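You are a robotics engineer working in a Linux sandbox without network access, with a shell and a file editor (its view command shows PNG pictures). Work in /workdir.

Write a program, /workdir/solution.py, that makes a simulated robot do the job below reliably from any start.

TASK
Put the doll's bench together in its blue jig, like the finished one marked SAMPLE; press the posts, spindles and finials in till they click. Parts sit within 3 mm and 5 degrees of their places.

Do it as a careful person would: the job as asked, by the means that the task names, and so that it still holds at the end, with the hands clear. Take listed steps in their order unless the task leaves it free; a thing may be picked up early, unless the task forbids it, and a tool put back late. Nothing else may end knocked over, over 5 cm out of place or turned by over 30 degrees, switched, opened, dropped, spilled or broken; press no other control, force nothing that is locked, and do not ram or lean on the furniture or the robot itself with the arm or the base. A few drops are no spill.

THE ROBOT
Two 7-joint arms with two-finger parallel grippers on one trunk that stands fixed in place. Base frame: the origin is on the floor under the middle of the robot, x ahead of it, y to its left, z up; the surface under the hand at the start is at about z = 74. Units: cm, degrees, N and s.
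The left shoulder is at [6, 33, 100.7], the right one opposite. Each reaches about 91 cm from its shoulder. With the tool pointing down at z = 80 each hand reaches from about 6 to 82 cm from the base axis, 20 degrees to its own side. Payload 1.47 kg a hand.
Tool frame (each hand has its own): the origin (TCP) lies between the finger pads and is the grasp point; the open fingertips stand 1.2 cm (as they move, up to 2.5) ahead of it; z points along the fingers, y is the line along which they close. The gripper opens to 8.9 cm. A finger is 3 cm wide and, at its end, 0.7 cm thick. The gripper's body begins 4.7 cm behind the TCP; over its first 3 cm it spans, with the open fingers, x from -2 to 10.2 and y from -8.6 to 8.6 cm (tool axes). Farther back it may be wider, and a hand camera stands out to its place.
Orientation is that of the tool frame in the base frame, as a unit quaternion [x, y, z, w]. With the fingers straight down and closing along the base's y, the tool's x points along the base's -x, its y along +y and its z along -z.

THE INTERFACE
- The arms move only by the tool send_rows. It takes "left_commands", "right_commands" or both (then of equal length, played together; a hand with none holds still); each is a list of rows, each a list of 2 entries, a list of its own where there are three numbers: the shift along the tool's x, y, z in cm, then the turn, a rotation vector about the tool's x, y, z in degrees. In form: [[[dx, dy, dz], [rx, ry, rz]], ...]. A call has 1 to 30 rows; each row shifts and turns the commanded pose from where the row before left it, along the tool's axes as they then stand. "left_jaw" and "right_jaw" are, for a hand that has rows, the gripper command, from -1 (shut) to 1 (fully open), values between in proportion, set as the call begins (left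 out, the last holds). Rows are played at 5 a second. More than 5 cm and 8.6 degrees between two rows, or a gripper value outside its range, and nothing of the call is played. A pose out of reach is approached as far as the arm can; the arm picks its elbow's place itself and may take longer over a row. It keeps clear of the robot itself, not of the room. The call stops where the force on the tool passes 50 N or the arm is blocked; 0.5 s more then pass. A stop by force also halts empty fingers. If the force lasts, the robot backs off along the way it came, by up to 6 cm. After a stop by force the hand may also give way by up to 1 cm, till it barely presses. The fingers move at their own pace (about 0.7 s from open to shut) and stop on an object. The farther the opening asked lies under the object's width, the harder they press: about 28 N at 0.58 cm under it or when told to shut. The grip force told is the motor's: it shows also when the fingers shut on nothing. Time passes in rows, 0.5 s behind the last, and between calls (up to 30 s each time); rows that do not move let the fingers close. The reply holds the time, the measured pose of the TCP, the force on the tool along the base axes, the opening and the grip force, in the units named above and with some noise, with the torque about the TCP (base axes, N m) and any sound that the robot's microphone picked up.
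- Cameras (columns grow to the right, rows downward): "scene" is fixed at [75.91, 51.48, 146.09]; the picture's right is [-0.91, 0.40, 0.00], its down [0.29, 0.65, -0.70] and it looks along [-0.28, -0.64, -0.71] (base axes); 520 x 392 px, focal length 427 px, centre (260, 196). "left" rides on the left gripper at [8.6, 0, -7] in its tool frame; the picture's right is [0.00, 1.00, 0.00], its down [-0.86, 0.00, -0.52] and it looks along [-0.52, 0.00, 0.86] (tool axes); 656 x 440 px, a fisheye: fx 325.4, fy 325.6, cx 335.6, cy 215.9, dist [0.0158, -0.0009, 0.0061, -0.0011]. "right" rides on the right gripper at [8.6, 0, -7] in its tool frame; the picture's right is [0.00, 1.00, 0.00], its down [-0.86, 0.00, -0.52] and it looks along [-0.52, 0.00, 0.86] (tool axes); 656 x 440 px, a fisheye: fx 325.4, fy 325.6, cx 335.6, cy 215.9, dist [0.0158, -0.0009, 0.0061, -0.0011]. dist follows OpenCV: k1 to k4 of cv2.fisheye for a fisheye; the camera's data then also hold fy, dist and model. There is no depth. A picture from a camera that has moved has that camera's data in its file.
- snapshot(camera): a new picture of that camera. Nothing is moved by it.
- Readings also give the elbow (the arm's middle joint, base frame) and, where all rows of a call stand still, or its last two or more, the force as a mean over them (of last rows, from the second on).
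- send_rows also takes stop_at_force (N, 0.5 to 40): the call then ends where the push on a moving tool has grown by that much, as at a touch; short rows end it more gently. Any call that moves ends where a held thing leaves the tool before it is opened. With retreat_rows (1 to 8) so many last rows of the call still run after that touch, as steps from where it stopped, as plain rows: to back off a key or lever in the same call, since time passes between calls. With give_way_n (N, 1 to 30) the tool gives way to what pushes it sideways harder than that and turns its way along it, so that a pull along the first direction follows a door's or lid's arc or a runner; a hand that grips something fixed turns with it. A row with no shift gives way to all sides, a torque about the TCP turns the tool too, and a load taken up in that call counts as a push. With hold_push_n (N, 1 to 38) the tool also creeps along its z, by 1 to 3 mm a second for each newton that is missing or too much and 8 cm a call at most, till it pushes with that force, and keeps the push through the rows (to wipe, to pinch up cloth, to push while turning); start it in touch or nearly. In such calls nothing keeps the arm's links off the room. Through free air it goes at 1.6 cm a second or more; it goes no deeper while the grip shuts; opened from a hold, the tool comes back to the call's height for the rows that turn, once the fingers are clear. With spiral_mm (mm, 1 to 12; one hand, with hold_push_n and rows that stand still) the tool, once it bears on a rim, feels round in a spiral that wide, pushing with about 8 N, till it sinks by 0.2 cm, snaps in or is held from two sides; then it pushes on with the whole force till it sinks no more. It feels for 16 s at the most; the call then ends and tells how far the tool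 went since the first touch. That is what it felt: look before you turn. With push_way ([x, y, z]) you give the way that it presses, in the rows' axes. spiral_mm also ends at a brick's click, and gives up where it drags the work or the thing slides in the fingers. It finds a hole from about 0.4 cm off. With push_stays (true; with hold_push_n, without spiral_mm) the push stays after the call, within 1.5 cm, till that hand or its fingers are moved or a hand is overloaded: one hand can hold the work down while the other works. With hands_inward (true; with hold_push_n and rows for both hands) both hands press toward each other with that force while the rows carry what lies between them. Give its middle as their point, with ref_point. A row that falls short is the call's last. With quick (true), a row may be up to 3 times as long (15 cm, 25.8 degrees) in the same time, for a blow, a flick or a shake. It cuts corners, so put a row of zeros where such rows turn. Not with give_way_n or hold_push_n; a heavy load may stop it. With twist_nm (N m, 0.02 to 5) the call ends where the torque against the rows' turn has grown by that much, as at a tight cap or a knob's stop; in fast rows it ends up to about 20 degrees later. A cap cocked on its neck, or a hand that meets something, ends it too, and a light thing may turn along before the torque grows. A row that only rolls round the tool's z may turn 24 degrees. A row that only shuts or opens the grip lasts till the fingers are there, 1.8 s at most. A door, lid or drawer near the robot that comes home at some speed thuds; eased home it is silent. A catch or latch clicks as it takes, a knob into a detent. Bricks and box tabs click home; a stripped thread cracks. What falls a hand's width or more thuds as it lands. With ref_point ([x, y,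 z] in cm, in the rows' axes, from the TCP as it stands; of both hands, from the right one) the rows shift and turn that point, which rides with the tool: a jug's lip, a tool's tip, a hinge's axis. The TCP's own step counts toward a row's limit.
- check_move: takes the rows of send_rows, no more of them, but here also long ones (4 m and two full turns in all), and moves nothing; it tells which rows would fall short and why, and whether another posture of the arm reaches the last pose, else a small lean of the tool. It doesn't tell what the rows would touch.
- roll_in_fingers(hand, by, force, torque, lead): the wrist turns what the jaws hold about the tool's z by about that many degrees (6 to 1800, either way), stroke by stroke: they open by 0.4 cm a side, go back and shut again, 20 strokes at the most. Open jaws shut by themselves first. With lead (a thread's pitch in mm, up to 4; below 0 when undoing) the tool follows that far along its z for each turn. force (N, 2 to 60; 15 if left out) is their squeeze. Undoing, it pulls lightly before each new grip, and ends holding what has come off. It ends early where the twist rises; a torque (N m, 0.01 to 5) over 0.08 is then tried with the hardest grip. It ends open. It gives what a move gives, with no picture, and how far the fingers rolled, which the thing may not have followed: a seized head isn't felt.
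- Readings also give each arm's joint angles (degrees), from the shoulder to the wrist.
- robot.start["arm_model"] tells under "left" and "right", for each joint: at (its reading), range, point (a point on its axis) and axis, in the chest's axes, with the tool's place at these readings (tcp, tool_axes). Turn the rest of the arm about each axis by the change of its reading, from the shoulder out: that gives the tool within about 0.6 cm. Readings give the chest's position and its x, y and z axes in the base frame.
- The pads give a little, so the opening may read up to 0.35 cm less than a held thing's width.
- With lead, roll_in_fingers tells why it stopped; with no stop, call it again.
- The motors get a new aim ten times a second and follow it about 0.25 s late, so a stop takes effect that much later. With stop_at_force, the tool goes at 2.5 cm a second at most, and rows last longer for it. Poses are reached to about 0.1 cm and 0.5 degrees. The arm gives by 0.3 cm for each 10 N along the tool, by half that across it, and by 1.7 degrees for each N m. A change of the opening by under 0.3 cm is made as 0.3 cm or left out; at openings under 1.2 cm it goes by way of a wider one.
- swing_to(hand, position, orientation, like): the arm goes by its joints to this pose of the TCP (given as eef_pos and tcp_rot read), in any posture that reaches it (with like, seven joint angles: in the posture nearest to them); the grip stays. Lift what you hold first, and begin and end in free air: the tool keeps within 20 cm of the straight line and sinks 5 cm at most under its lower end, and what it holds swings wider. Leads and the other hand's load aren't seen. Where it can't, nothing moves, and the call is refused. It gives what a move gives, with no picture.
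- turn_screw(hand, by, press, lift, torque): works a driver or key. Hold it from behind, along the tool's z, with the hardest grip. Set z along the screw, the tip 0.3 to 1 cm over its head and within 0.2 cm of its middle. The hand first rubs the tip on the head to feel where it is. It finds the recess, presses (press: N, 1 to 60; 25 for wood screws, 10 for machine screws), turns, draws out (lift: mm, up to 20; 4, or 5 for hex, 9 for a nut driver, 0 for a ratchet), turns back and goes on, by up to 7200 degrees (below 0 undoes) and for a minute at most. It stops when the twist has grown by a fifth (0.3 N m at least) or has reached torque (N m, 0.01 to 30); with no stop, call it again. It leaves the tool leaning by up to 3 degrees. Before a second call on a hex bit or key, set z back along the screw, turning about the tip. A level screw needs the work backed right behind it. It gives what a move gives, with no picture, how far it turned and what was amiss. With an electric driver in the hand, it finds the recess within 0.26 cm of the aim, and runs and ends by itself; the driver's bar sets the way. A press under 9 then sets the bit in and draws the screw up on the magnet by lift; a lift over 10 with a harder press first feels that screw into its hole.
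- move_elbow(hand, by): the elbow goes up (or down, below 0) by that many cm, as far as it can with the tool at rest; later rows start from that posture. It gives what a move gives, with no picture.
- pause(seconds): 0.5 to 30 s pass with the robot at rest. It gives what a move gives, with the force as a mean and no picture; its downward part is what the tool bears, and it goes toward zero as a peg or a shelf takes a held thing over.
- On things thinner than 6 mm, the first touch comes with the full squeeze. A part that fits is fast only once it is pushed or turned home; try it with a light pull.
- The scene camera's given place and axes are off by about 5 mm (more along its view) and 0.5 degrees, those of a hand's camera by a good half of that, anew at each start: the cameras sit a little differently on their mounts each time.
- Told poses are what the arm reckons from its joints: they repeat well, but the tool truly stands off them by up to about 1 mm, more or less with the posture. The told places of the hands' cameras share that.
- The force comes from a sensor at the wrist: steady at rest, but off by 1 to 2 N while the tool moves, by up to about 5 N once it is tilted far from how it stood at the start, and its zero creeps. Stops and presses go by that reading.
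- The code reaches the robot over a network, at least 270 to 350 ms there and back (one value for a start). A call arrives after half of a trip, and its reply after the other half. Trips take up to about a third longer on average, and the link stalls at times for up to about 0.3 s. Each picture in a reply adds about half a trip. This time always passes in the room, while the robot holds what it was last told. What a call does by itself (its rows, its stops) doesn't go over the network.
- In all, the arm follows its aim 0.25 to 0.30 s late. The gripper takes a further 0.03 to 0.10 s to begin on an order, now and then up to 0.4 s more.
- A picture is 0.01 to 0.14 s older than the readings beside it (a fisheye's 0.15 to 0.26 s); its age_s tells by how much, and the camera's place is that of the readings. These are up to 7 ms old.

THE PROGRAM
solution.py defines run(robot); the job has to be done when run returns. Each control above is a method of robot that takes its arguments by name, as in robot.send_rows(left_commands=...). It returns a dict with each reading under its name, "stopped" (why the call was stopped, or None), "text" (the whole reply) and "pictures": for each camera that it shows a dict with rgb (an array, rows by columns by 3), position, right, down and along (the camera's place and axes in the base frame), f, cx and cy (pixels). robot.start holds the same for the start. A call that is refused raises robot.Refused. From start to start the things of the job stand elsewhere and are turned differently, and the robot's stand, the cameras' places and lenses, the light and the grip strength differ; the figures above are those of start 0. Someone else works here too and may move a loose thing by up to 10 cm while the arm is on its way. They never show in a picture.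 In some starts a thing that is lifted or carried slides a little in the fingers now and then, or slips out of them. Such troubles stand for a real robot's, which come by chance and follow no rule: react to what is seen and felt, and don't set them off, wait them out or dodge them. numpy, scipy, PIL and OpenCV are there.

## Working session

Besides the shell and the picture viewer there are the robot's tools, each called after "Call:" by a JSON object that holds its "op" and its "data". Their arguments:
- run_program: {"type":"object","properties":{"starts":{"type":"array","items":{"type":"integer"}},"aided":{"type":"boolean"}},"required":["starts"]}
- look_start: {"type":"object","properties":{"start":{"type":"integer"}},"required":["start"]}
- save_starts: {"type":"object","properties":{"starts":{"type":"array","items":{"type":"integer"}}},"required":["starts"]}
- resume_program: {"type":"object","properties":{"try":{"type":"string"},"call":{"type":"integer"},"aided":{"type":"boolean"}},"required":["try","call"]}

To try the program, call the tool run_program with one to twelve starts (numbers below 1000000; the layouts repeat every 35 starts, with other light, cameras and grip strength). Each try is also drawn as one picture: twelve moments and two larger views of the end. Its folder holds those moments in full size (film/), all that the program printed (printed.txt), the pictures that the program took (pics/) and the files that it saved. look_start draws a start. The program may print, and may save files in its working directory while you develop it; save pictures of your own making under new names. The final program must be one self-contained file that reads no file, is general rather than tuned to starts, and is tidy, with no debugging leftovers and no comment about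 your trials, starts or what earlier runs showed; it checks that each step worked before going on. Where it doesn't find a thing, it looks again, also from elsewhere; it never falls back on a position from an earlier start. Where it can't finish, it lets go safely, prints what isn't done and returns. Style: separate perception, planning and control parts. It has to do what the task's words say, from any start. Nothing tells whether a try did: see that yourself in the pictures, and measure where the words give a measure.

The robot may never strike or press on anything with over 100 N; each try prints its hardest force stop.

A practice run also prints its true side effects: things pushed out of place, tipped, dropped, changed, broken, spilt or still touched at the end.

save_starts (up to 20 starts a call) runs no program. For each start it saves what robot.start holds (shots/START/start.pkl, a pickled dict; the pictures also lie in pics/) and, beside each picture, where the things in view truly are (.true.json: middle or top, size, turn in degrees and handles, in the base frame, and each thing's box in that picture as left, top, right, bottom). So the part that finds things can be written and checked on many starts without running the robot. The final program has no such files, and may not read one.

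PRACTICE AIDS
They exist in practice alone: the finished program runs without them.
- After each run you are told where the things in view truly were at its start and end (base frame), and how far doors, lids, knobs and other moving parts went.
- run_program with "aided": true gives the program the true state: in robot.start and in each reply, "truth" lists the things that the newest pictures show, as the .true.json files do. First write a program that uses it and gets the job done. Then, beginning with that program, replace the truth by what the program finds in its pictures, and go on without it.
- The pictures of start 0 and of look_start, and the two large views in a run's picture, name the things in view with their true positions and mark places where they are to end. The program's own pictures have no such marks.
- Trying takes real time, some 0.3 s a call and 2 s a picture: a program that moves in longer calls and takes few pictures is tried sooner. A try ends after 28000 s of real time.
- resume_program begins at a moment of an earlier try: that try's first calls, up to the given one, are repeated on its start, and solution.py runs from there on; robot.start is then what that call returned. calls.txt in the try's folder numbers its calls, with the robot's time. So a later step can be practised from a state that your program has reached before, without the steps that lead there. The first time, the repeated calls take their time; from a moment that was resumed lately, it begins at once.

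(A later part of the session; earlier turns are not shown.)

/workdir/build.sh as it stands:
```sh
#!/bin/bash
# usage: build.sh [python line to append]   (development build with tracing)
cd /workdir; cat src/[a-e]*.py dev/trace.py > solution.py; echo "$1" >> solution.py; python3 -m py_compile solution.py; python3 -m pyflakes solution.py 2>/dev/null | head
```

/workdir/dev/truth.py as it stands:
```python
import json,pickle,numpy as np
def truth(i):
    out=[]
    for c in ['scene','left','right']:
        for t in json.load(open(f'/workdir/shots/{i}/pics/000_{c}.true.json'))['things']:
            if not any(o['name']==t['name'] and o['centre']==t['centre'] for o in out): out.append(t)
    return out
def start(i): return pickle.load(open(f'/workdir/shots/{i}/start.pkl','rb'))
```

Call:
{"op": "run_program", "data": {"starts": [171,172,174,175,183,185]}}

```text
start 171: the program ran to its end; ended at 1361 s after 575 calls; force stops 0; side effects: none; picture: runs/033_start171/film.png
truly, at the start (base frame, cm): blue leg jig middle [62.5, 12.0, 76.7], turned -90.0 degrees; doll bench leg middle [55.0, 44.2, 79.4], turned -90.0 degrees; doll bench leg middle [55.0, 39.8, 79.4], turned -90.0 degrees; doll bench leg middle [55.0, 35.4, 79.4], turned -90.0 degrees; doll bench leg middle [55.0, 31.0, 79.4], turned -90.0 degrees; doll bench seat middle [49.3, 14.2, 75.8], turned -76.0 degrees; crest rail middle [80.0, 26.4, 76.3], turned -94.0 degrees; pale back spindle middle [68.0, -5.5, 79.6], turned -90.0 degrees; pale back spindle middle [68.0, -9.9, 79.6], turned -90.0 degrees; pale back spindle middle [68.0, -14.3, 79.6], turned -90.0 degrees; pale back spindle middle [68.0, -18.7, 79.6], turned -90.0 degrees; pale back spindle middle [68.0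, -23.1, 79.6], turned -90.0 degrees; thick back post middle [68.0, 41.0, 79.6], turned -90.0 degrees; thick back post middle [68.0, 35.0, 79.6], turned -90.0 degrees; acorn finial middle [75.8, 14.9, 75.7], turned 59.0 degrees; acorn finial middle [49.2, -5.0, 75.7], turned 49.0 degrees
truly, at the end (base frame, cm): blue leg jig middle [62.5, 12.0, 76.7], turned -90.0 degrees; doll bench leg middle [64.3, 20.0, 79.8], turned -45.0 degrees; doll bench leg middle [64.3, 4.0, 79.8], turned 150.0 degrees; doll bench seat middle [62.5, 11.9, 84.0], turned -90.0 degrees; crest rail middle [64.4, 11.9, 93.1], turned -90.0 degrees; pale back spindle middle [64.4, 18.5, 88.2], turned 165.0 degrees; pale back spindle middle [64.4, 15.2, 88.2], turned -45.0 degrees; pale back spindle middle [64.4, 11.9, 88.2], turned -134.0 degrees; pale back spindle middle [64.4, 8.6, 88.2], turned -136.0 degrees; pale back spindle middle [64.4, 5.3, 88.2], turned -105.0 degrees; thick back post middle [64.5, 21.9, 88.2], turned -120.0 degrees; thick back post middle [64.4, 1.9, 88.2], turned -150.0 degrees; acorn finial middle [64.5, 21.9, 95.1], turned 92.0 degrees; acorn finial middle [64.4, 1.9, 95.1], turned -163.0 degrees
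The bench is put together.

start 172: the program ran to its end; ended at 1502 s after 639 calls; force stops 0; side effects: none; picture: runs/033_start172/film.png
truly, at the start (base frame, cm): blue leg jig middle [62.5, 2.0, 76.7], turned -90.0 degrees; doll bench leg middle [55.0, 34.2, 79.4], turned -90.0 degrees; doll bench leg middle [55.0, 29.8, 79.4], turned -90.0 degrees; doll bench leg middle [55.0, 25.4, 79.4], turned -90.0 degrees; doll bench leg middle [55.0, 21.0, 79.4], turned -90.0 degrees; doll bench seat middle [43.2, -2.0, 75.5], turned 162.0 degrees; crest rail middle [72.9, -7.9, 76.3], turned -89.0 degrees; pale back spindle middle [68.0, -15.5, 79.6], turned -90.0 degrees; pale back spindle middle [68.0, -19.9, 79.6], turned -90.0 degrees; pale back spindle middle [68.0, -24.3, 79.6], turned -90.0 degrees; pale back spindle middle [68.0, -28.7, 79.6], turned -90.0 degrees; pale back spindle middle [68.0, -33.1, 79.6], turned -90.0 degrees; thick back post middle [68.0, 31.0, 79.6], turned -90.0 degrees; thick back post middle [68.0, 25.0, 79.6], turned -90.0 degrees; acorn finial middle [44.2, -22.6, 74.7], turned -130.0 degrees; acorn finial middle [51.0, -12.7, 75.7], turned 94.0 degrees
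truly, at the end (base frame, cm): blue leg jig middle [62.5, 2.0, 76.7], turned -90.0 degrees; doll bench leg middle [64.3, -6.0, 79.8], turned 120.0 degrees; doll bench seat middle [62.5, 2.0, 84.0], turned -90.0 degrees; crest rail middle [64.4, 2.0, 93.1], turned -90.0 degrees; pale back spindle middle [64.4, -4.6, 88.2], turned -105.0 degrees; pale back spindle middle [64.4, 2.0, 88.2], turned -105.0 degrees; pale back spindle middle [64.4, 5.3, 88.2], turned -135.0 degrees; pale back spindle middle [64.4, 8.6, 88.2], turned -136.0 degrees; pale back spindle middle [64.4, -1.3, 88.2], turned -22.0 degrees; thick back post middle [64.4, -8.0, 88.2], turned 30.0 degrees; thick back post middle [64.4, 12.0, 88.2], turned -90.0 degrees; acorn finial middle [64.5, 12.0, 95.1], turned 60.0 degrees; acorn finial middle [64.4, -8.0, 95.1], turned 135.0 degrees
Setback: the seat is no longer where it was seen
Setback: the spindle slipped out of the fingers
The bench is put together.

start 174: the program ran to its end; ended at 1401 s after 612 calls; force stops 0; side effects: none; picture: runs/033_start174/film.png
truly, at the start (base frame, cm): blue leg jig middle [62.5, -8.0, 76.7], turned -90.0 degrees; doll bench leg middle [55.0, 24.2, 79.4], turned -90.0 degrees; doll bench leg middle [55.0, 19.8, 79.4], turned -90.0 degrees; doll bench leg middle [55.0, 15.4, 79.4], turned -90.0 degrees; doll bench leg middle [55.0, 11.0, 79.4], turned -90.0 degrees; doll bench seat middle [49.8, -10.4, 75.8], turned -90.0 degrees; crest rail middle [79.6, -28.8, 76.3], turned 78.0 degrees; pale back spindle middle [68.0, -25.5, 79.6], turned -90.0 degrees; pale back spindle middle [68.0, -29.9, 79.6], turned -90.0 degrees; pale back spindle middle [68.0, -34.3, 79.6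], turned -90.0 degrees; pale back spindle middle [68.0, -38.7, 79.6], turned -90.0 degrees; pale back spindle middle [68.0, -43.1, 79.6], turned -90.0 degrees; thick back post middle [68.0, 21.0, 79.6], turned -90.0 degrees; thick back post middle [68.0, 15.0, 79.6], turned -90.0 degrees; acorn finial middle [62.5, -51.6, 74.7], turned -147.0 degrees; acorn finial middle [61.0, -29.2, 75.7], turned 179.0 degrees
truly, at the end (base frame, cm): blue leg jig middle [62.5, -8.0, 76.7], turned -90.0 degrees; doll bench leg middle [64.3, 0.0, 79.8], turned -15.0 degrees; doll bench leg middle [60.7, 0.0, 79.8], turned 120.0 degrees; doll bench leg middle [60.7, -16.0, 79.8], turned -75.0 degrees; doll bench leg middle [64.3, -16.0, 79.8], turned 165.0 degrees; doll bench seat middle [62.5, -8.0, 84.0], turned -90.0 degrees; crest rail middle [64.4, -7.9, 93.1], turned 90.0 degrees; pale back spindle middle [64.4, -11.3, 88.2], turned -75.0 degrees; pale back spindle middle [64.4, -8.0, 88.2], turned -75.0 degrees; pale back spindle middle [64.4, -14.6, 88.2], turned -91.0 degrees; pale back spindle middle [64.4, -4.7, 88.2], turned -61.0 degrees; pale back spindle middle [64.4, -1.4, 88.2], turned 74.0 degrees; thick back post middle [64.5, 2.0, 88.2], turned -90.0 degrees; thick back post middle [64.4, -18.0, 88.2], turned -31.0 degrees; acorn finial middle [64.4, 2.1, 95.1], turned -86.0 degrees; acorn finial middle [64.4, -17.9, 95.1], turned -175.0 degrees
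Setback: the fingers met something on their way down to the finial
The bench is put together.

start 175: the program ran to its end; ended at 1499 s after 642 calls; force stops 0; side effects: none; picture: runs/033_start175/film.png
truly, at the start (base frame, cm): blue leg jig middle [62.5, -8.0, 76.7], turned -90.0 degrees; doll bench leg middle [55.0, 24.2, 79.4], turned -90.0 degrees; doll bench leg middle [55.0, 19.8, 79.4], turned -90.0 degrees; doll bench leg middle [55.0, 15.4, 79.4], turned -90.0 degrees; doll bench leg middle [55.0, 11.0, 79.4], turned -90.0 degrees; doll bench seat middle [43.4, 0.6, 75.4], turned 103.0 degrees; crest rail middle [73.7, 6.2, 76.3], turned -81.0 degrees; pale back spindle middle [68.0, -25.5, 79.6], turned -90.0 degrees; pale back spindle middle [68.0, -29.9, 79.6], turned -90.0 degrees; pale back spindle middle [68.0, -34.3, 79.6], turned -90.0 degrees; pale back spindle middle [68.0, -38.7, 79.6], turned -90.0 degrees; pale back spindle middle [68.0, -43.1, 79.6], turned -90.0 degrees; thick back post middle [68.0, 21.0, 79.6], turned -90.0 degrees; thick back post middle [68.0, 15.0, 79.6], turned -90.0 degrees; acorn finial middle [56.5, -40.4, 75.7], turned -115.0 degrees; acorn finial middle [49.0, -17.4, 75.7], turned -109.0 degrees
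truly, at the end (base frame, cm): blue leg jig middle [62.5, -8.0, 76.7], turned -90.0 degrees; doll bench leg middle [60.7, 0.0, 79.8], turned 108.0 degrees; doll bench leg middle [64.3, -0.1, 79.8], turned -15.0 degrees; doll bench leg middle [60.7, -16.0, 79.8], turned -75.0 degrees; doll bench leg middle [64.3, -16.0, 79.8], turned -75.0 degrees; doll bench seat middle [62.6, -8.0, 84.0], turned -90.0 degrees; crest rail middle [64.5, -8.1, 93.1], turned -90.0 degrees; pale back spindle middle [64.5, -4.7, 88.2], turned -76.0 degrees; pale back spindle middle [64.5, -1.4, 88.2], turned -135.0 degrees; pale back spindle middle [64.4, -14.6, 88.2], turned -91.0 degrees; pale back spindle middle [64.5, -8.0, 88.2], turned -94.0 degrees; pale back spindle middle [64.4, -11.3, 88.2], turned 178.0 degrees; thick back post middle [64.5, 2.0, 88.2], turned -90.0 degrees; thick back post middle [64.4, -18.0, 88.2], turned -31.0 degrees; acorn finial middle [64.4, -18.1, 95.1], turned 162.0 degrees; acorn finial middle [64.5, 1.9, 95.1], turned 150.0 degrees
Setback: the spindle slipped out of the fingers
The bench is put together.

start 183: the program ran to its end; ended at 2154 s after 1066 calls; force stops 0; side effects: none; picture: runs/033_start183/film.png
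truly, at the start (base frame, cm): blue leg jig middle [62.5, 2.0, 76.7], turned -90.0 degrees; doll bench leg middle [55.0, 34.2, 79.4], turned -90.0 degrees; doll bench leg middle [55.0, 29.8, 79.4], turned -90.0 degrees; doll bench leg middle [55.0, 25.4, 79.4], turned -90.0 degrees; doll bench leg middle [55.0, 21.0, 79.4], turned -90.0 degrees; doll bench seat middle [45.4, 8.4, 75.6], turned -68.0 degrees; crest rail middle [79.4, 8.4, 76.3], turned -85.0 degrees; pale back spindle middle [68.0, -15.5, 79.6], turned -90.0 degrees; pale back spindle middle [68.0, -19.9, 79.6], turned -90.0 degrees; pale back spindle middle [68.0, -24.3, 79.6], turned -90.0 degrees; pale back spindle middle [68.0, -28.7, 79.6], turned -90.0 degrees; pale back spindle middle [68.0, -33.1, 79.6], turned -90.0 degrees; thick back post middle [68.0, 31.0, 79.6], turned -90.0 degrees; thick back post middle [68.0, 25.0, 79.6], turned -90.0 degrees; acorn finial middle [69.3, -1.0, 75.7], turned -29.0 degrees; acorn finial middle [57.7, -30.5, 75.7], turned 173.0 degrees
truly, at the end (base frame, cm): blue leg jig middle [62.5, 2.0, 76.7], turned -90.0 degrees; doll bench leg middle [64.3, 10.0, 79.8], turned -60.0 degrees; doll bench leg middle [64.3, -6.0, 79.8], turned -180.0 degrees; doll bench leg middle [60.7, 10.0, 79.8], turned -60.0 degrees; doll bench seat middle [62.5, 2.0, 84.0], turned -90.0 degrees; crest rail middle [64.5, 2.0, 93.1], turned 90.0 degrees; pale back spindle middle [64.4, 2.0, 88.2], turned -105.0 degrees; pale back spindle middle [64.4, -4.6, 88.2], turned 104.0 degrees; pale back spindle middle [64.4, 8.6, 88.2], turned 60.0 degrees; pale back spindle middle [64.4, 5.3, 88.2], turned -135.0 degrees; pale back spindle middle [64.4, -1.3, 88.2], turned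 120.0 degrees; thick back post middle [64.4, 12.0, 88.2], turned -90.0 degrees; thick back post middle [64.4, -8.0, 88.2], turned 30.0 degrees; acorn finial middle [69.3, -1.0, 75.7], turned -29.0 degrees; acorn finial middle [64.4, -8.0, 95.1], turned -166.0 degrees
Setback: the finial can't be seen from near by
Setback: the finial can't be seen from near by
Setback: the finial can't be seen from near by
Setback: the finial can't be seen from near by
Setback: the finial can't be seen from near by
Setback: the finial can't be seen from near by
Setback: the finial can't be seen from near by
Setback: the finial can't be seen from near by
Setback: the finial can't be seen from near by
Setback: the finial can't be seen from near by
Setback: the finial can't be seen from near by
Setback: the finial can't be seen from near by
Setback: the finial can't be seen from near by
Setback: the finial can't be seen from near by
Setback: the finial can't be seen from near by
Setback: the finial can't be seen from near by
Not done: finial not in place

start 185: the program ran to its end; ended at 1842 s after 910 calls; force stops 0; side effects: none; picture: runs/033_start185/film.png
truly, at the start (base frame, cm): blue leg jig middle [68.1, -6.3, 76.7], turned -5.0 degrees; doll bench leg middle [55.0, 29.2, 79.4], turned -90.0 degrees; doll bench leg middle [55.0, 24.8, 79.4], turned -90.0 degrees; doll bench leg middle [55.0, 20.4, 79.4], turned -90.0 degrees; doll bench leg middle [55.0, 16.0, 79.4], turned -90.0 degrees; doll bench seat middle [44.1, 12.0, 75.5], turned -71.0 degrees; crest rail middle [49.8, -25.7, 76.3], turned -85.0 degrees; pale back spindle middle [68.0, -20.5, 79.6], turned -90.0 degrees; pale back spindle middle [68.0, -24.9, 79.6], turned -90.0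 degrees; pale back spindle middle [68.0, -29.3, 79.6], turned -90.0 degrees; pale back spindle middle [68.0, -33.7, 79.6], turned -90.0 degrees; pale back spindle middle [68.0, -38.1, 79.6], turned -90.0 degrees; thick back post middle [68.0, 26.0, 79.6], turned -90.0 degrees; thick back post middle [68.0, 20.0, 79.6], turned -90.0 degrees; acorn finial middle [72.4, -49.2, 74.7], turned 38.0 degrees; acorn finial middle [63.0, -19.1, 75.7], turned 73.0 degrees
truly, at the end (base frame, cm): blue leg jig middle [68.1, -6.3, 76.7], turned -5.0 degrees; doll bench leg middle [60.3, -3.8, 79.8], turned -64.0 degrees; doll bench leg middle [76.3, -5.3, 79.8], turned -110.0 degrees; doll bench leg middle [76.0, -8.9, 79.8], turned -140.0 degrees; doll bench seat middle [68.2, -6.3, 84.0], turned -5.0 degrees; crest rail middle [68.4, -4.4, 93.1], turned 175.0 degrees; pale back spindle middle [68.4, -4.4, 88.2], turned 130.0 degrees; pale back spindle middle [74.9, -5.0, 88.2], turned -35.0 degrees; pale back spindle middle [71.6, -4.7, 88.2], turned -35.0 degrees; pale back spindle middle [65.1, -4.1, 88.2], turned -65.0 degrees; pale back spindle middle [61.8, -3.8, 88.2], turned -65.0 degrees; thick back post middle [58.4, -3.5, 88.2], turned -95.0 degrees; thick back post middle [78.3, -5.3, 88.2], turned -80.0 degrees; acorn finial middle [78.3, -5.3, 95.1], turned 58.0 degrees; acorn finial middle [58.4, -3.5, 95.1], turned -155.0 degrees
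Setback: the seat is no longer where it was seen
Setback: no way was found for the right hand
Setback: no way was found for the right hand
Setback: no way was found for the right hand
Setback: no way was found for the right hand
Setback: no way was found for the right hand
Setback: no way was found for the right hand
Setback: no way was found for the right hand
Setback: no way was found for the right hand
The bench is put together.
```

```bash
cd /workdir; ls runs/033_start183 runs/033_start183/pics | head -30; ls runs/033_start183/pics | wc -l; head -40 runs/033_start183/calls.txt | cut -c1-200; cat dev/off.py; cat dev/t13.py
```

```text
runs/033_start183:
calls.txt
film
film.png
pics
printed.txt
solution.py

runs/033_start183/pics:
000_left.json
000_left.png
000_right.json
000_right.png
000_scene.json
000_scene.png
008_left.json
008_left.png
011_left.json
011_left.png
013_left.json
013_left.png
016_left.json
016_left.png
018_left.json
018_left.png
021_left.json
021_left.png
023_left.json
023_left.png
027_right.json
744
1 5.0 s send_rows
2 8.2 s swing_to
3 13.6 s send_rows
4 15.7 s swing_to
5 17.9 s send_rows
6 18.2 s snapshot
7 20.8 s send_rows
8 21.1 s snapshot
9 23.4 s send_rows
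10 23.7 s snapshot
11 26.4 s send_rows
12 26.8 s snapshot
13 30.1 s send_rows
14 30.5 s snapshot
15 33.0 s send_rows
16 33.4 s snapshot
17 35.8 s send_rows
18 36.2 s snapshot
19 38.7 s send_rows
20 41.7 s send_rows
21 42.0 s snapshot
22 44.6 s send_rows
23 44.9 s snapshot
24 47.2 s send_rows
25 47.6 s snapshot
26 50.5 s send_rows
27 50.8 s snapshot
28 54.2 s send_rows
29 54.6 s snapshot
30 56.8 s send_rows
31 57.2 s snapshot
32 59.5 s send_rows
33 59.8 s snapshot
34 62.3 s send_rows
35 86.5 s send_rows
36 86.8 s snapshot
37 91.9 s send_rows
38 92.3 s snapshot
39 99.5 s send_rows
40 102.0 s send_rows
from lib import *
import types,lib,time
exec(open('/workdir/dev/trace.py').read().replace("DETAIL=open('detail.txt','w') if __name__!='lib' else sys.stdout","DETAIL=sys.stdout").split('_print=print')[0],lib.__dict__)
from lib import *
S0=start(0)
def builder(e):
    """A Builder without a robot, in the state of a logged picture."""
    st=dict(S0); st['arm_model']=e['state']['model']
    b=Builder(types.SimpleNamespace(start=st)); thaw(b,e['state']); lib.B[0]=b
    for h in b.hands:
        h.pose=h.aim=e['T'][h.side]; h.joints=e['J'][h.side]; h.gap=e['gaps'][h.side]
    return b
def stepstate(run,k):
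    a,s=run.split('_'); st=pickle.load(open('/workdir/runs/%03d_start%s/steps.pkl'%(int(a),s),'rb'))[k]
    S=dict(S0); S['arm_model']=st['model']; b=Builder(types.SimpleNamespace(start=S)); thaw(b,st); lib.B[0]=b
    for h in b.hands: put(h,h.rest)
    return b
def put(h,T): h.pose=h.aim=T; h.joints=h.chain.postures([T])[0][0]
def fake():
    def go(self,path):
        j=self.joints
        for f in path: (j,),_=self.chain.descend(f[None],j[None],8)
        self.pose=self.aim=path[-1]; self.joints=j
    Hand.go=go; Hand.swing=lambda s,g,j:put(s,g); Hand.grip=lambda s,g:setattr(s,'gap',g)
def lean(T): return round(angle_between(T[:3,2],-Z))
def tp(T): return '%s z%s x%s'%(T[:3,3].round(1),T[:3,2].round(2),T[:3,0].round(2))
def surveys(L):
    groups=[]
    for i,e in enumerate(L):
        if e['tag']=='survey':
            if i and L[i-1]['tag']=='survey' and not(e['cam']=='left' and L[i-1]['cam']=='right'): groups[-1].append(i)
            else: groups.append([i])
    return groups
def overview(run,w):
    L=load(run); g=surveys(L)[w]; b=builder(L[g[-1]]); cams={h.side:h.camera for h in b.hands}; s=b.scene
    V=[mk(L[k],cams) for k in g]; bench=find_bench(Overview(V),s.assembly(),s.bench[2,3],s.bench); s.bench=bench.frame
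    return b,Overview(V,bench.solids()+s.room.fixtures)
def mosaic(o,z):
    pts=o.points(z); acc=0; W=0
    for v,(t,l,w) in zip(o.views,o.layer(z)): w=w.astype(float)**6+1e-9*v.shows(pts); acc=acc+w[...,None]*v.colours(v.project(pts)); W=W+w[...,None]
    return (acc/(W+1e-12)).astype(np.uint8)[::-1,:,::-1].copy()
def grey(a): return cv2.cvtColor((np.clip(a,0,1)[::-1]*255).astype(np.uint8),cv2.COLOR_GRAY2BGR)
def zoom(v,p,r=45,sc=3):
    u=v.project(np.array([p],float))[0]; im=cv2.getRectSubPix(v.image[...,::-1].astype(np.uint8),(2*r,2*r),tuple(map(float,u)))
    return cv2.resize(im,None,fx=sc,fy=sc,interpolation=cv2.INTER_CUBIC)
from lib import *
import time,sys,types
st=start(0)
H=[Hand(types.SimpleNamespace(start=st),s) for s in ('left','right')]
H[0].other,H[1].other=H[1],H[0]
def scene_of(i):
    T=truth(i); sc=Scene(); j=[t for t in T if 'jig' in t['name']][0]; yaw=j['yaw']+180*(heading(j['yaw']+90)[0]<0)
    sc.bench=pose(j['centre'],turn(Z*yaw)); l=np.mean([t['centre'] for t in T if 'bench leg' in t['name']],0)
    rk=lambda x,y,n:Solid(pose([x,y,75.8]),np.array([1.2,n/2,0.8]))
    sc.room=Room(Solid(pose([l[0]+9.3,l[1]-25.4,73.5]),np.array([16.2,41.6,1.5])),[rk(l[0],l[1],16),rk(l[0]+13,l[1]+.4,8.5),rk(l[0]+13,l[1]-52,20),rk(l[0],l[1]-52,8.4)])
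    for t in T:
        n=t['name']; c=np.array(t['centre'])
        if t['size'][2]>8: sc.loose.append(Guess({'leg':LEG,'post':POST,'spindle':SPINDLE}[n.split()[-1]],pose(c-4.45*Z)))
        elif 'finial' in n: sc.loose.append(next(lying_guesses(FINIAL,c,t['yaw']+(180 if c[2]>75 else 90),sc.room.floor)))
        elif 'jig' not in n: sc.loose.append(list(lying_guesses(SEAT if 'seat' in n else RAIL,c,t['yaw'],sc.room.floor))[2*(t['tilt']>60)])
    return sc
def lean(T): return round(angle_between(T[:3,2],-Z))
def mv(sc,p):
    sc.loose=[x for x in sc.loose if x is not p.part]; p.hand.load=Load(p.part.shape,p.grip,lie_of(p.part),None); p.hand.gap=p.grip.width
    if p.hand.load.overturned:
        t=time.time(); pl=hand_over_plans(sc,p.hand); print('handover',p.hand.side,p.grip.hold[:3,3].round(1),len(pl),'t%.0f'%(time.time()-t))
        for c,f,g in pl[:3]: print('   %.1f'%c,show_pose(f),f[:3,0].round(2),(f@p.grip.hold)[:3,2].round(2),(f@g.hold)[:3,2].round(2),g.hold[:3,3].round(1))
        p.hand.load=p.hand.load._replace(lie=p.part.shape.lies()[0],grip=working_grips(p.part.shape)[0])
    P,c,F=put_down_poses(sc,p.hand); k=c.argmin(); sc.loose.append(Guess(p.part.shape,F[k]))
    return ' [mv %s%s %.0f l%d >%s %.0f]'%(p.part.shape.name[:2],p.hand.side[0].upper(),p.cost,lean(p.tool),F[k][:2,3].round(),c[k])
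if __name__=='__main__':
 for i in eval(sys.argv[1]):
    sc=scene_of(i); out=''; t0=time.time()
    for shape,spots in STAGES.items():
        for n in range(3):
            p=early_pickup(sc,H,shape)
            if not p: break
            out+=' E'+mv(sc,p)
        for n in range(len(spots)+2):
            todo=sc.open_spots(shape)
            if not todo: break
            parts=[p for p in sc.loose if p.shape is shape]
            if not parts: out+=' NONE'; break
            p=direct_pickup(sc,H,parts,todo)
            if p:
                if p.cost>7: out+=' %s%s%.0f'%(p.part.shape.name[:2],p.hand.side[0].upper(),p.cost)
                sc.loose=[x for x in sc.loose if x is not p.part]; sc.placed.append(p.spot)
                if p.spot.clicks:
                    pl=pressing_plans(sc,H,p.spot)
                    if not pl: out+=' NOPRESS'
                    elif lean(pl[0][2])>10: out+=' p%d'%lean(pl[0][2])
                continue
            p=moving_pickup(sc,H,parts)
            if not p: out+=' [STUCK %s]'%shape.name; break
            out+=mv(sc,p)
        for s in sc.open_spots(shape): sc.placed.append(s); out+=' !!'
        sc.loose=[x for x in sc.loose if x.shape is not shape]
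    print(i,out,'t%.0f'%(time.time()-t0),flush=True)
```

View /workdir/runs/033_start183/film.png

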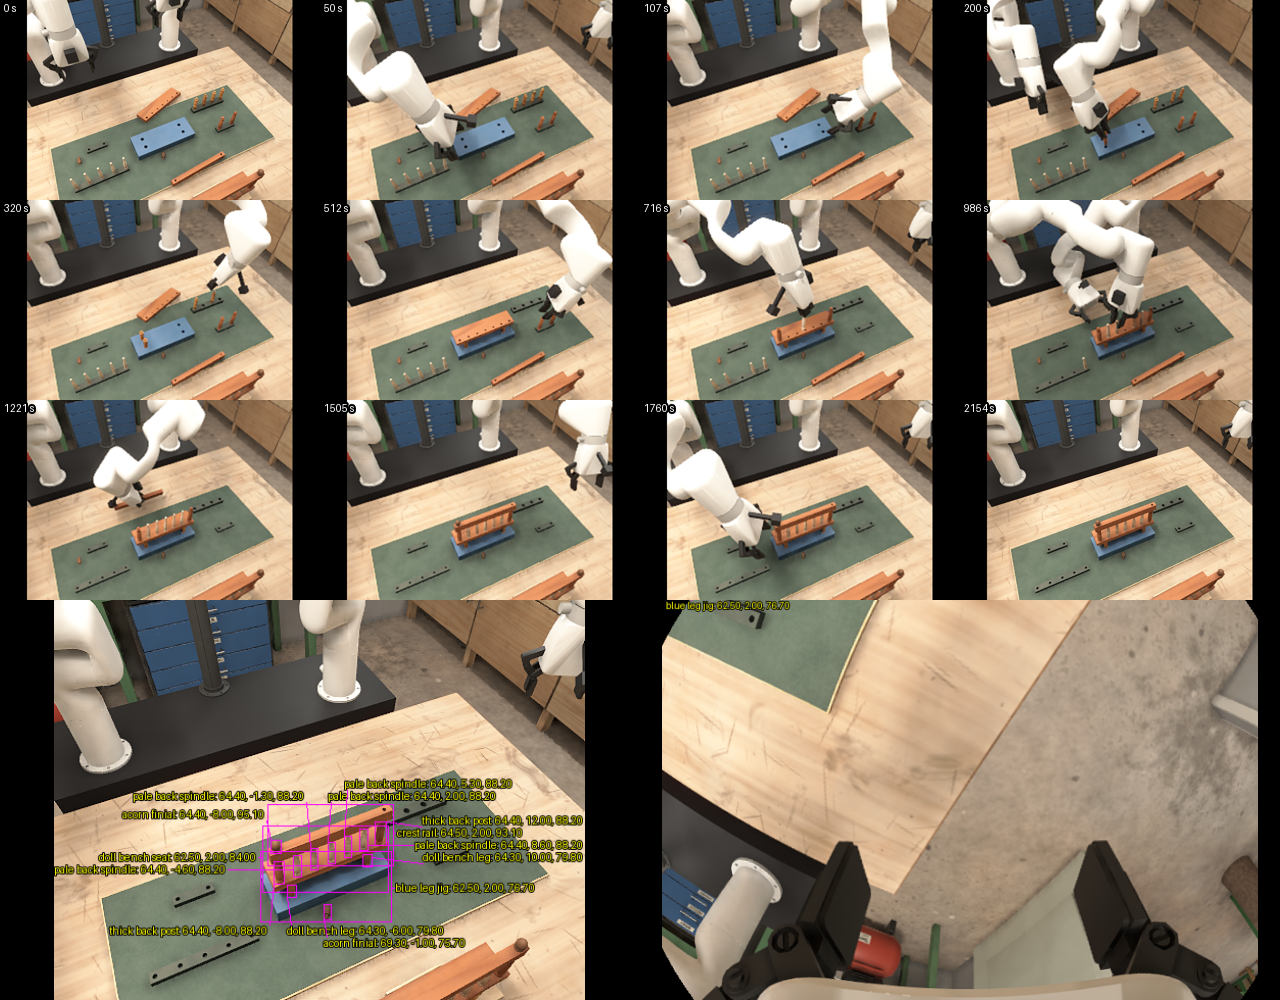

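```bash
cd /workdir && ./build.sh; cd dev; OMP_NUM_THREADS=1 python3 t13.py "[8]"; cat lib.py; nproc; free -g
```

```text
8  E [mv fiL 2 l15 >[38. -2.] 2] [mv crL 4 l33 >[42. 18.] 3] t25
import glob
import pickle
for f in sorted(glob.glob('/workdir/src/[a-e]*.py')): exec(compile(open(f).read(),f,'exec'))
from truth import truth,start
from show import load,mont
np.set_printoptions(suppress=True,linewidth=200,precision=3)
def draw(view,guesses,blockers=(),sc=2,crop=None,rad=1):
    im=cv2.resize(view.image[...,::-1].astype(np.uint8),None,fx=sc,fy=sc,interpolation=cv2.INTER_CUBIC); allp=[]
    for g in guesses:
        p=Probe(view,g,sum((o.solids() for o in guesses if o is not g),list(blockers)),2.5)
        if not len(p.points): continue
        off,s=p.matches(1.0); uv=view.project(p.points); allp.append(uv)
        for q,o,ss in zip(uv,off,s):
            cv2.circle(im,tuple(np.rint(((q+0.5)*sc-0.5)*16).astype(int)),rad*16,(0,255,0) if ss>.25 and abs(o)<1 else (0,0,255),-1,cv2.LINE_AA,4)
    if crop and allp:
        c=(np.vstack(allp).min(0)+np.vstack(allp).max(0))/2*sc; w,h=crop
        x=int(np.clip(c[0]-w/2,0,max(im.shape[1]-w,0))); y=int(np.clip(c[1]-h/2,0,max(im.shape[0]-h,0))); im=im[y:y+h,x:x+w]
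    return im
def show_pose(F): return '%s yaw %.2f tilt %.2f'%(F[:3,3].round(3),bearing(F[:3,0]),angle_between(F[:3,2],Z))
def mk(e,cams=None):
    c=Camera(e['mount'].copy(),e['tint'].copy()) if cams is None else cams[e['cam']]
    return View(e['pic'],c,finger_solids(e['T'][e['cam']],e['gap']))
def refine_profile(shape,pairs,smooth=0.02):
    """pairs: list of (guess, views). Linear update of the profile's heights and radii."""
    P=shape.profile; n=len(P); A=[];b=[]
    for g,V in pairs:
        for v in V:
            p=Probe(v,g,[],3)
            if not len(p.points): continue
            off,s=p.matches(1.5); loc=place(inverse(g.frame),p.points); ac=p.across@g.frame[:3,:3]
            for q,a,o,ss,px in zip(loc,ac,off,s,p.pixel[:,0]):
                if ss<0.35: continue
                sr=np.array([q[2],np.hypot(q[0],q[1])]); rad=unit(q[:2]); best=(9,0,0)
                for i in range(n-1):
                    d=P[i+1]-P[i]; t=np.clip((sr-P[i])@d/(d@d),0,1); e=np.linalg.norm(P[i]+t*d-sr)
                    if e<best[0]: best=(e,i,t)
                _,i,t=best; row=np.zeros((n,2)); c=np.array([a[2],a[:2]@rad])/px; row[i]=(1-t)*c; row[i+1]=t*c
                A.append(row.ravel()); b.append(o)
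    A=np.array(A); b=np.array(b); pri=np.tile([1/0.04,1/0.05],n); pri[0]=pri[-2]=1e4; x=np.zeros(2*n)
    for _ in range(4):
        w=1/(1+((b-A@x)/0.5)**2); x=np.linalg.solve(A.T*w@A+np.diag(pri**2),A.T*w@b)
    print('rms',np.std(b).round(2),np.std(b-A@x).round(2),len(b))
    Q=P+x.reshape(n,2)
    for i in range(1,n): Q[i,0]=max(Q[i,0],Q[i-1,0]+0.002)
    shape.profile=Q; shape.length,shape.radius=Q.max(0)
Block.solid=Lathe.solid=lambda s,f,m=0: s.solids(f,m)[0]
2
               total        used        free      shared  buff/cache   available
Mem:               3           0           3           0           0           3
Swap:              0           0           0
```

Call:
{"op": "run_program", "data": {"starts": [183,185]}}

```text
start 183: the program ran to its end; ended at 1464 s after 605 calls; force stops 0; side effects: none; picture: runs/034_start183/film.png
truly, at the start (base frame, cm): blue leg jig middle [62.5, 2.0, 76.7], turned -90.0 degrees; doll bench leg middle [55.0, 34.2, 79.4], turned -90.0 degrees; doll bench leg middle [55.0, 29.8, 79.4], turned -90.0 degrees; doll bench leg middle [55.0, 25.4, 79.4], turned -90.0 degrees; doll bench leg middle [55.0, 21.0, 79.4], turned -90.0 degrees; doll bench seat middle [45.4, 8.4, 75.6], turned -68.0 degrees; crest rail middle [79.4, 8.4, 76.3], turned -85.0 degrees; pale back spindle middle [68.0, -15.5, 79.6], turned -90.0 degrees; pale back spindle middle [68.0, -19.9, 79.6], turned -90.0 degrees; pale back spindle middle [68.0, -24.3, 79.6], turned -90.0 degrees; pale back spindle middle [68.0, -28.7, 79.6], turned -90.0 degrees; pale back spindle middle [68.0, -33.1, 79.6], turned -90.0 degrees; thick back post middle [68.0, 31.0, 79.6], turned -90.0 degrees; thick back post middle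 [68.0, 25.0, 79.6], turned -90.0 degrees; acorn finial middle [69.3, -1.0, 75.7], turned -29.0 degrees; acorn finial middle [57.7, -30.5, 75.7], turned 173.0 degrees
truly, at the end (base frame, cm): blue leg jig middle [62.5, 2.0, 76.7], turned -90.0 degrees; doll bench leg middle [64.3, -6.1, 79.8], turned 60.0 degrees; doll bench leg middle [64.3, 10.0, 79.8], turned 1.0 degrees; doll bench seat middle [62.5, 2.0, 84.0], turned -90.0 degrees; crest rail middle [64.4, 2.0, 93.1], turned 90.0 degrees; pale back spindle middle [64.4, -4.6, 88.2], turned 105.0 degrees; pale back spindle middle [64.4, 2.0, 88.2], turned -105.0 degrees; pale back spindle middle [64.4, -1.3, 88.2], turned 104.0 degrees; pale back spindle middle [64.4, 5.3, 88.2], turned -134.0 degrees; pale back spindle middle [64.5, 8.6, 88.2], turned -120.0 degrees; thick back post middle [64.5, 12.0, 88.2], turned -90.0 degrees; thick back post middle [64.4, -8.0, 88.2], turned 29.0 degrees; acorn finial middle [64.4, 12.0, 95.1], turned 169.0 degrees; acorn finial middle [64.4, -8.0, 95.1], turned -149.0 degrees
t1464 #149 The bench is put together.
t1464 #149 real 1415 cpu 84 MB 269

start 185: the program ran to its end; ended at 1449 s after 667 calls; force stops 0; side effects: none; picture: runs/034_start185/film.png
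truly, at the start (base frame, cm): blue leg jig middle [68.1, -6.3, 76.7], turned -5.0 degrees; doll bench leg middle [55.0, 29.2, 79.4], turned -90.0 degrees; doll bench leg middle [55.0, 24.8, 79.4], turned -90.0 degrees; doll bench leg middle [55.0, 20.4, 79.4], turned -90.0 degrees; doll bench leg middle [55.0, 16.0, 79.4], turned -90.0 degrees; doll bench seat middle [44.1, 12.0, 75.5], turned -71.0 degrees; crest rail middle [49.8, -25.7, 76.3], turned -85.0 degrees; pale back spindle middle [68.0, -20.5, 79.6], turned -90.0 degrees; pale back spindle middle [68.0, -24.9, 79.6], turned -90.0 degrees; pale back spindle middle [68.0, -29.3, 79.6], turned -90.0 degrees; pale back spindle middle [68.0, -33.7, 79.6], turned -90.0 degrees; pale back spindle middle [68.0, -38.1, 79.6], turned -90.0 degrees; thick back post middle [68.0, 26.0, 79.6], turned -90.0 degrees; thick back post middle [68.0, 20.0, 79.6], turned -90.0 degrees; acorn finial middle [72.4, -49.2, 74.7], turned 38.0 degrees; acorn finial middle [63.0, -19.1, 75.7], turned 73.0 degrees
truly, at the end (base frame, cm): blue leg jig middle [68.1, -6.3, 76.7], turned -5.0 degrees; doll bench leg middle [60.4, -3.8, 79.8], turned -50.0 degrees; doll bench leg middle [76.3, -5.3, 79.8], turned -110.0 degrees; doll bench leg middle [76.0, -8.9, 79.8], turned -20.0 degrees; doll bench seat middle [68.2, -6.4, 84.0], turned -5.0 degrees; crest rail middle [68.4, -4.5, 93.1], turned 175.0 degrees; pale back spindle middle [68.4, -4.5, 88.2], turned 130.0 degrees; pale back spindle middle [71.7, -4.8, 88.2], turned -36.0 degrees; pale back spindle middle [65.1, -4.2, 88.2], turned -66.0 degrees; pale back spindle middle [75.0, -5.1, 88.2], turned 143.0 degrees; pale back spindle middle [61.8, -3.9, 88.2],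 turned -111.0 degrees; thick back post middle [58.4, -3.6, 88.2], turned -96.0 degrees; thick back post middle [78.3, -5.4, 88.2], turned -81.0 degrees; acorn finial middle [78.4, -5.4, 95.1], turned 59.0 degrees; acorn finial middle [58.4, -3.6, 95.1], turned -155.0 degrees
t606 #81 Setback: no way was found for the right hand
t671 #95 Setback: no way was found for the right hand
t735 #109 Setback: no way was found for the right hand
t1449 #187 The bench is put together.
t1449 #187 real 1371 cpu 68 MB 262
```

```bash
cd /workdir; grep -v '^      ' runs/034_start183/detail.txt | head -20 | cut -c1-500; echo; grep -v '^      ' runs/034_start185/detail.txt | grep -n -B12 -A6 '^>>>> Setback' | cut -c1-300 | head -90; ls runs/033_start183/pics | head -80 | tr '\n' ' '; cat runs/033_start183/pics/008_left.json; sed -n 34,110p runs/033_start183/calls.txt | tr '\n' ';'
```

```text
SURVEY jig [62.52  2.   76.69] yaw -90.1 tilt 0.1 mat [64.4   2.35] [83.8 33.1] racks [([92.0, 7.0], [26.4, 10.4]), ([92.0, 7.0], [23.4, 6.2]), ([87.0, 7.0], [12.0, 1.2]), ([68.0, -24.0], [19.6, 2.0]), ([55.0, 28.0], [16.2, 2.5]), ([68.0, 28.0], [8.1, 2.0]), ([55.0, -23.0], [8.1, 2.0])]
    leg [55.  29.8 79.4] 0.79 | leg [55.  34.2 79.4] 0.78 | leg [55.  25.4 79.4] 0.77 | leg [55.  21.  79.4] 0.75 | seat [45.4  8.4 75.6] 0.97 | post [68.  31.  79.6] 0.94 | post [68.  25.  79.6] 0.92 | spin [ 68.  -33.1  79.6] 0.92 | spin [ 68.  -15.5  79.6] 0.90 | spin [ 68.  -19.9  79.6] 0.88 | spin [ 68.  -28.7  79.6] 0.87 | spin [ 68.  -24.2  79.5] 0.87 | cres [79.4  8.4 76.3] 0.87 | fini [ 57.7 -30.4  75.7] 0.79 | fini [69.3 -0.9 75.8] 0.76
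STEP 0 t157.5
PICK t158 ('finial', 'left', array([69.3, -0.9, 75.8]), 'cost 2.1 lean 15', None)
  refit study moved [-0.07  0.03  0.01] turn 1.0 sup 0.93 n168
PICK t172 ('finial', 'left', array([69.3, -0.9, 75.8]), 'cost 2.1 lean 15', None)
  refit recheck moved [-0.01 -0.03 -0.  ] turn 0.7 sup 0.98 n82
STEP 1 t189.6
PUT [42.   -7.5  74.76] yaw 90.0 tilt 90.0 1.8
STEP 2 t201.4
STEP 3 t201.4
PICK t201 ('leg', 'left', array([55. , 29.8, 79.4]), 'cost 0.9 lean 25', 3)
  refit recheck moved [-0.03 -0.04  0.  ] turn 0.2 sup 0.97 n122
STEP 4 t219.4
  watch True lean 25 ray [24. -6. -2.]
  measure views 2 base 0.96 n364 [62.5   2.   76.73] yaw -89.9 tilt 0.1 part 0.92 n271 rel [-0.34 -0.04  5.12] yaw 120.1 tilt 1.6 rival 0 ['0.92', '0.91']
  miss [[0.03, -0.33, -1.77]]
  measure views 2 base 0.97 n349 [62.47  1.99 76.74] yaw -89.9 tilt 0.1 part 0.95 n260 rel [ 0.03 -0.05  3.42] yaw 120.1 tilt 0.4 rival 0 ['0.95', '0.95']
  miss [[0.05, 0.04, -0.07]]
  lower 3 N depth 2.98 [-0.1  0.   1.5] False

86-PICK t542 ('post', 'left', array([68.1, 26.2, 79.7]), 'cost 0.9 lean 25', 5)
87-  refit recheck moved [-0.02 -0.02 -0.01] turn 0.3 sup 0.99 n140
88-STEP 17 t560.3
89-  watch True lean 25 ray [19. -5. -2.]
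90-  measure views 2 base 0.89 n398 [68.24 -6.3  76.68] yaw -5.2 tilt 0.2 part 0.91 n275 rel [ 0.01 -0.02  3.11] yaw -105.2 tilt 0.3 rival 0 ['0.91', '0.91']
91-  miss [[0.0, 0.03, -1.76]]
92-  measure views 2 base 0.86 n354 [68.24 -6.31 76.64] yaw -5.3 tilt 0.1 part 0.89 n272 rel [ 0.02 -0.04  1.27] yaw -105.1 tilt 0.4 rival 0 ['0.89', '0.87']
93-  miss [[-0.01, 0.04, 0.09]]
94-  lower 3 N depth 0.91 [0.2 0.  1.1] False
95-  judge views 2 base 0.87 n379 [68.18 -6.33 76.66] yaw -5.3 tilt 0.1 part 0.93 n270 rel [0.02 0.01 0.12] yaw 0.0 tilt 0.2 rival 0 ['0.93', '0.43']
96-STEP 18 t583.5
97-PRESS t584 left cost 1.4 lean 0 15
98:>>>> Setback: no way was found for the right hand
99-SURVEY jig [68.23 -6.3  76.78] yaw -5.4 tilt 0.5 mat [64.55 -2.6 ] [84.1 33.4] racks [([97.0, -1.0], [26.4, 10.4]), ([97.0, -1.0], [23.4, 6.2]), ([92.0, -1.0], [12.0, 1.2]), ([68.0, -29.0], [19.6, 2.0]), ([55.0, 23.0], [16.2, 2.5]), ([55.0, -28.0], [8.1, 2.0]), ([68.0, 23.0], [8.1, 2.0])]
100-    spin [ 68.  -29.3  79.7] 0.95 | spin [ 68.  -33.7  79.7] 0.91 | spin [ 68.1 -20.5  79.7] 0.89 | spin [ 68.  -38.1  79.7] 0.88 | spin [ 68.1 -24.8  79.7] 0.86 | cres [ 49.9 -25.6  76.4] 0.93 | fini [ 72.4 -49.2  74.7] 0.96 | fini [ 63.1 -19.   75.7] 0.87
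101-STEP 19 t661.5
102-PRESS t662 left cost 1.5 lean 0 15
103:>>>> Setback: no way was found for the right hand
104-SURVEY jig [68.22 -6.26 76.74] yaw -5.3 tilt 0.6 mat [64.55 -2.6 ] [84.1 33.4] racks [([97.0, -1.0], [26.4, 10.4]), ([97.0, -1.0], [23.4, 6.2]), ([92.0, -1.0], [12.0, 1.2]), ([68.0, -29.0], [19.6, 2.0]), ([55.0, 23.0], [16.2, 2.5]), ([55.0, -28.0], [8.1, 2.0]), ([68.0, 23.0], [8.1, 2.0])]
105-    spin [ 68.  -38.1  79.7] 0.98 | spin [ 68.  -20.4  79.7] 0.98 | spin [ 68.  -33.7  79.7] 0.98 | spin [ 68.  -24.9  79.7] 0.98 | spin [ 68.  -29.2  79.7] 0.96 | cres [ 49.9 -25.6  76.4] 0.86 | fini [ 72.4 -49.1  74.8] 0.99 | fini [ 63.1 -19.   75.7] 0.91
106-STEP 20 t725.7
107-PRESS t726 left cost 1.7 lean 0 15
108:>>>> Setback: no way was found for the right hand
109-SURVEY jig [68.23 -6.27 76.72] yaw -5.4 tilt 0.7 mat [64.55 -2.6 ] [84.1 33.4] racks [([97.0, -1.0], [26.4, 10.4]), ([97.0, -1.0], [23.4, 6.2]), ([92.0, -1.0], [12.0, 1.2]), ([68.0, -29.0], [19.6, 2.0]), ([55.0, 23.0], [16.2, 2.5]), ([55.0, -28.0], [8.1, 2.0]), ([68.0, 23.0], [8.1, 2.0])]
110-    spin [ 68.  -24.9  79.7] 0.99 | spin [ 68.  -29.3  79.7] 0.98 | spin [ 68.  -33.7  79.7] 0.94 | spin [ 68.  -38.1  79.7] 0.91 | spin [ 68.  -20.5  79.7] 0.89 | cres [ 49.8 -25.6  76.4] 0.96 | fini [ 72.4 -49.2  74.7] 0.98 | fini [ 63.1 -19.1  75.7] 0.92
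111-STEP 21 t787.6
112-PRESS t788 left cost 1.7 lean 0 15
113-  push [0.1 0.  4. ] [ 0.02 -0.06 -0.06] False
114-  push [ 0.4 -0.1  9.7] [ 0.18 -0.13 -0.09] False
000_left.json 000_left.png 000_right.json 000_right.png 000_scene.json 000_scene.png 008_left.json 008_left.png 011_left.json 011_left.png 013_left.json 013_left.png 016_left.json 016_left.png 018_left.json 018_left.png 021_left.json 021_left.png 023_left.json 023_left.png 027_right.json 027_right.png 030_right.json 030_right.png 032_right.json 032_right.png 035_right.json 035_right.png 037_right.json 037_right.png 040_right.json 040_right.png 042_right.json 042_right.png 047_left.json 047_left.png 050_left.json 050_left.png 054_left.json 054_left.png 057_left.json 057_left.png 061_left.json 061_left.png 067_right.json 067_right.png 069_right.json 069_right.png 073_right.json 073_right.png 075_right.json 075_right.png 079_right.json 079_right.png 084_left.json 084_left.png 095_left.json 095_left.png 097_right.json 097_right.png 1000_right.json 1000_right.png 1002_right.json 1002_right.png 1005_right.json 1005_right.png 1009_left.json 1009_left.png 100_left.json 100_left.png 1011_left.json 1011_left.png 1013_left.json 1013_left.png 1015_left.json 1015_left.png 1017_left.json 1017_left.png 1019_left.json 1019_left.png {"position": [47.99, 41.97, 106.92], "right": [-0.4991, -0.8665, -0.0003], "down": [-0.8597, 0.4951, 0.1253], "along": [-0.1084, 0.0628, -0.9921], "f": 325.4, "cx": 335.6, "cy": 215.9, "fy": 325.6, "dist": [0.0158, -0.0009, 0.0061, -0.0011], "model": "fisheye", "age_s": 0.229}34 62.3 s send_rows;35 86.5 s send_rows;36 86.8 s snapshot;37 91.9 s send_rows;38 92.3 s snapshot;39 99.5 s send_rows;40 102.0 s send_rows;41 102.3 s snapshot;42 106.7 s send_rows;43 107.1 s snapshot;44 114.3 s send_rows;45 116.8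 s send_rows;46 117.1 s snapshot;47 122.4 s send_rows;48 124.6 s swing_to;49 129.3 s send_rows;50 129.7 s snapshot;51 134.9 s send_rows;52 135.3 s snapshot;53 142.6 s send_rows;54 145.1 s send_rows;55 145.5 s snapshot;56 149.8 s send_rows;57 150.1 s snapshot;58 158.1 s send_rows;59 159.8 s send_rows;60 160.1 s snapshot;61 164.8 s send_rows;62 174.4 s send_rows;63 178.0 s send_rows;64 178.3 s snapshot;65 179.8 s send_rows;66 182.7 s send_rows;67 184.0 s send_rows;68 185.7 s send_rows;69 191.7 s send_rows;70 200.5 s send_rows;71 209.3 s send_rows;72 211.0 s send_rows;73 211.3 s snapshot;74 211.9 s snapshot;75 214.5 s send_rows;76 217.0 s send_rows;77 217.4 s snapshot;78 217.9 s snapshot;79 224.3 s send_rows;80 225.6 s send_rows;81 227.3 s send_rows;82 227.6 s snapshot;83 228.1 s snapshot;84 237.3 s send_rows;85 244.1 s send_rows;86 245.8 s send_rows;87 252.8 s send_rows;88 253.2 s snapshot;89 254.6 s send_rows;90 257.5 s send_rows;91 258.8 s send_rows;92 260.5 s send_rows;93 267.6 s send_rows;94 269.2 s send_rows;95 276.0 s send_rows;96 276.4 s snapshot;97 276.9 s snapshot;98 279.6 s send_rows;99 282.1 s send_rows;100 282.4 s snapshot;101 282.9 s snapshot;102 285.8 s send_rows;103 288.2 s send_rows;104 290.7 s send_rows;105 291.1 s snapshot;106 291.6 s snapshot;107 293.8 s send_rows;108 295.6 s send_rows;109 301.6 s send_rows;110 302.9 s send_rows;
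```

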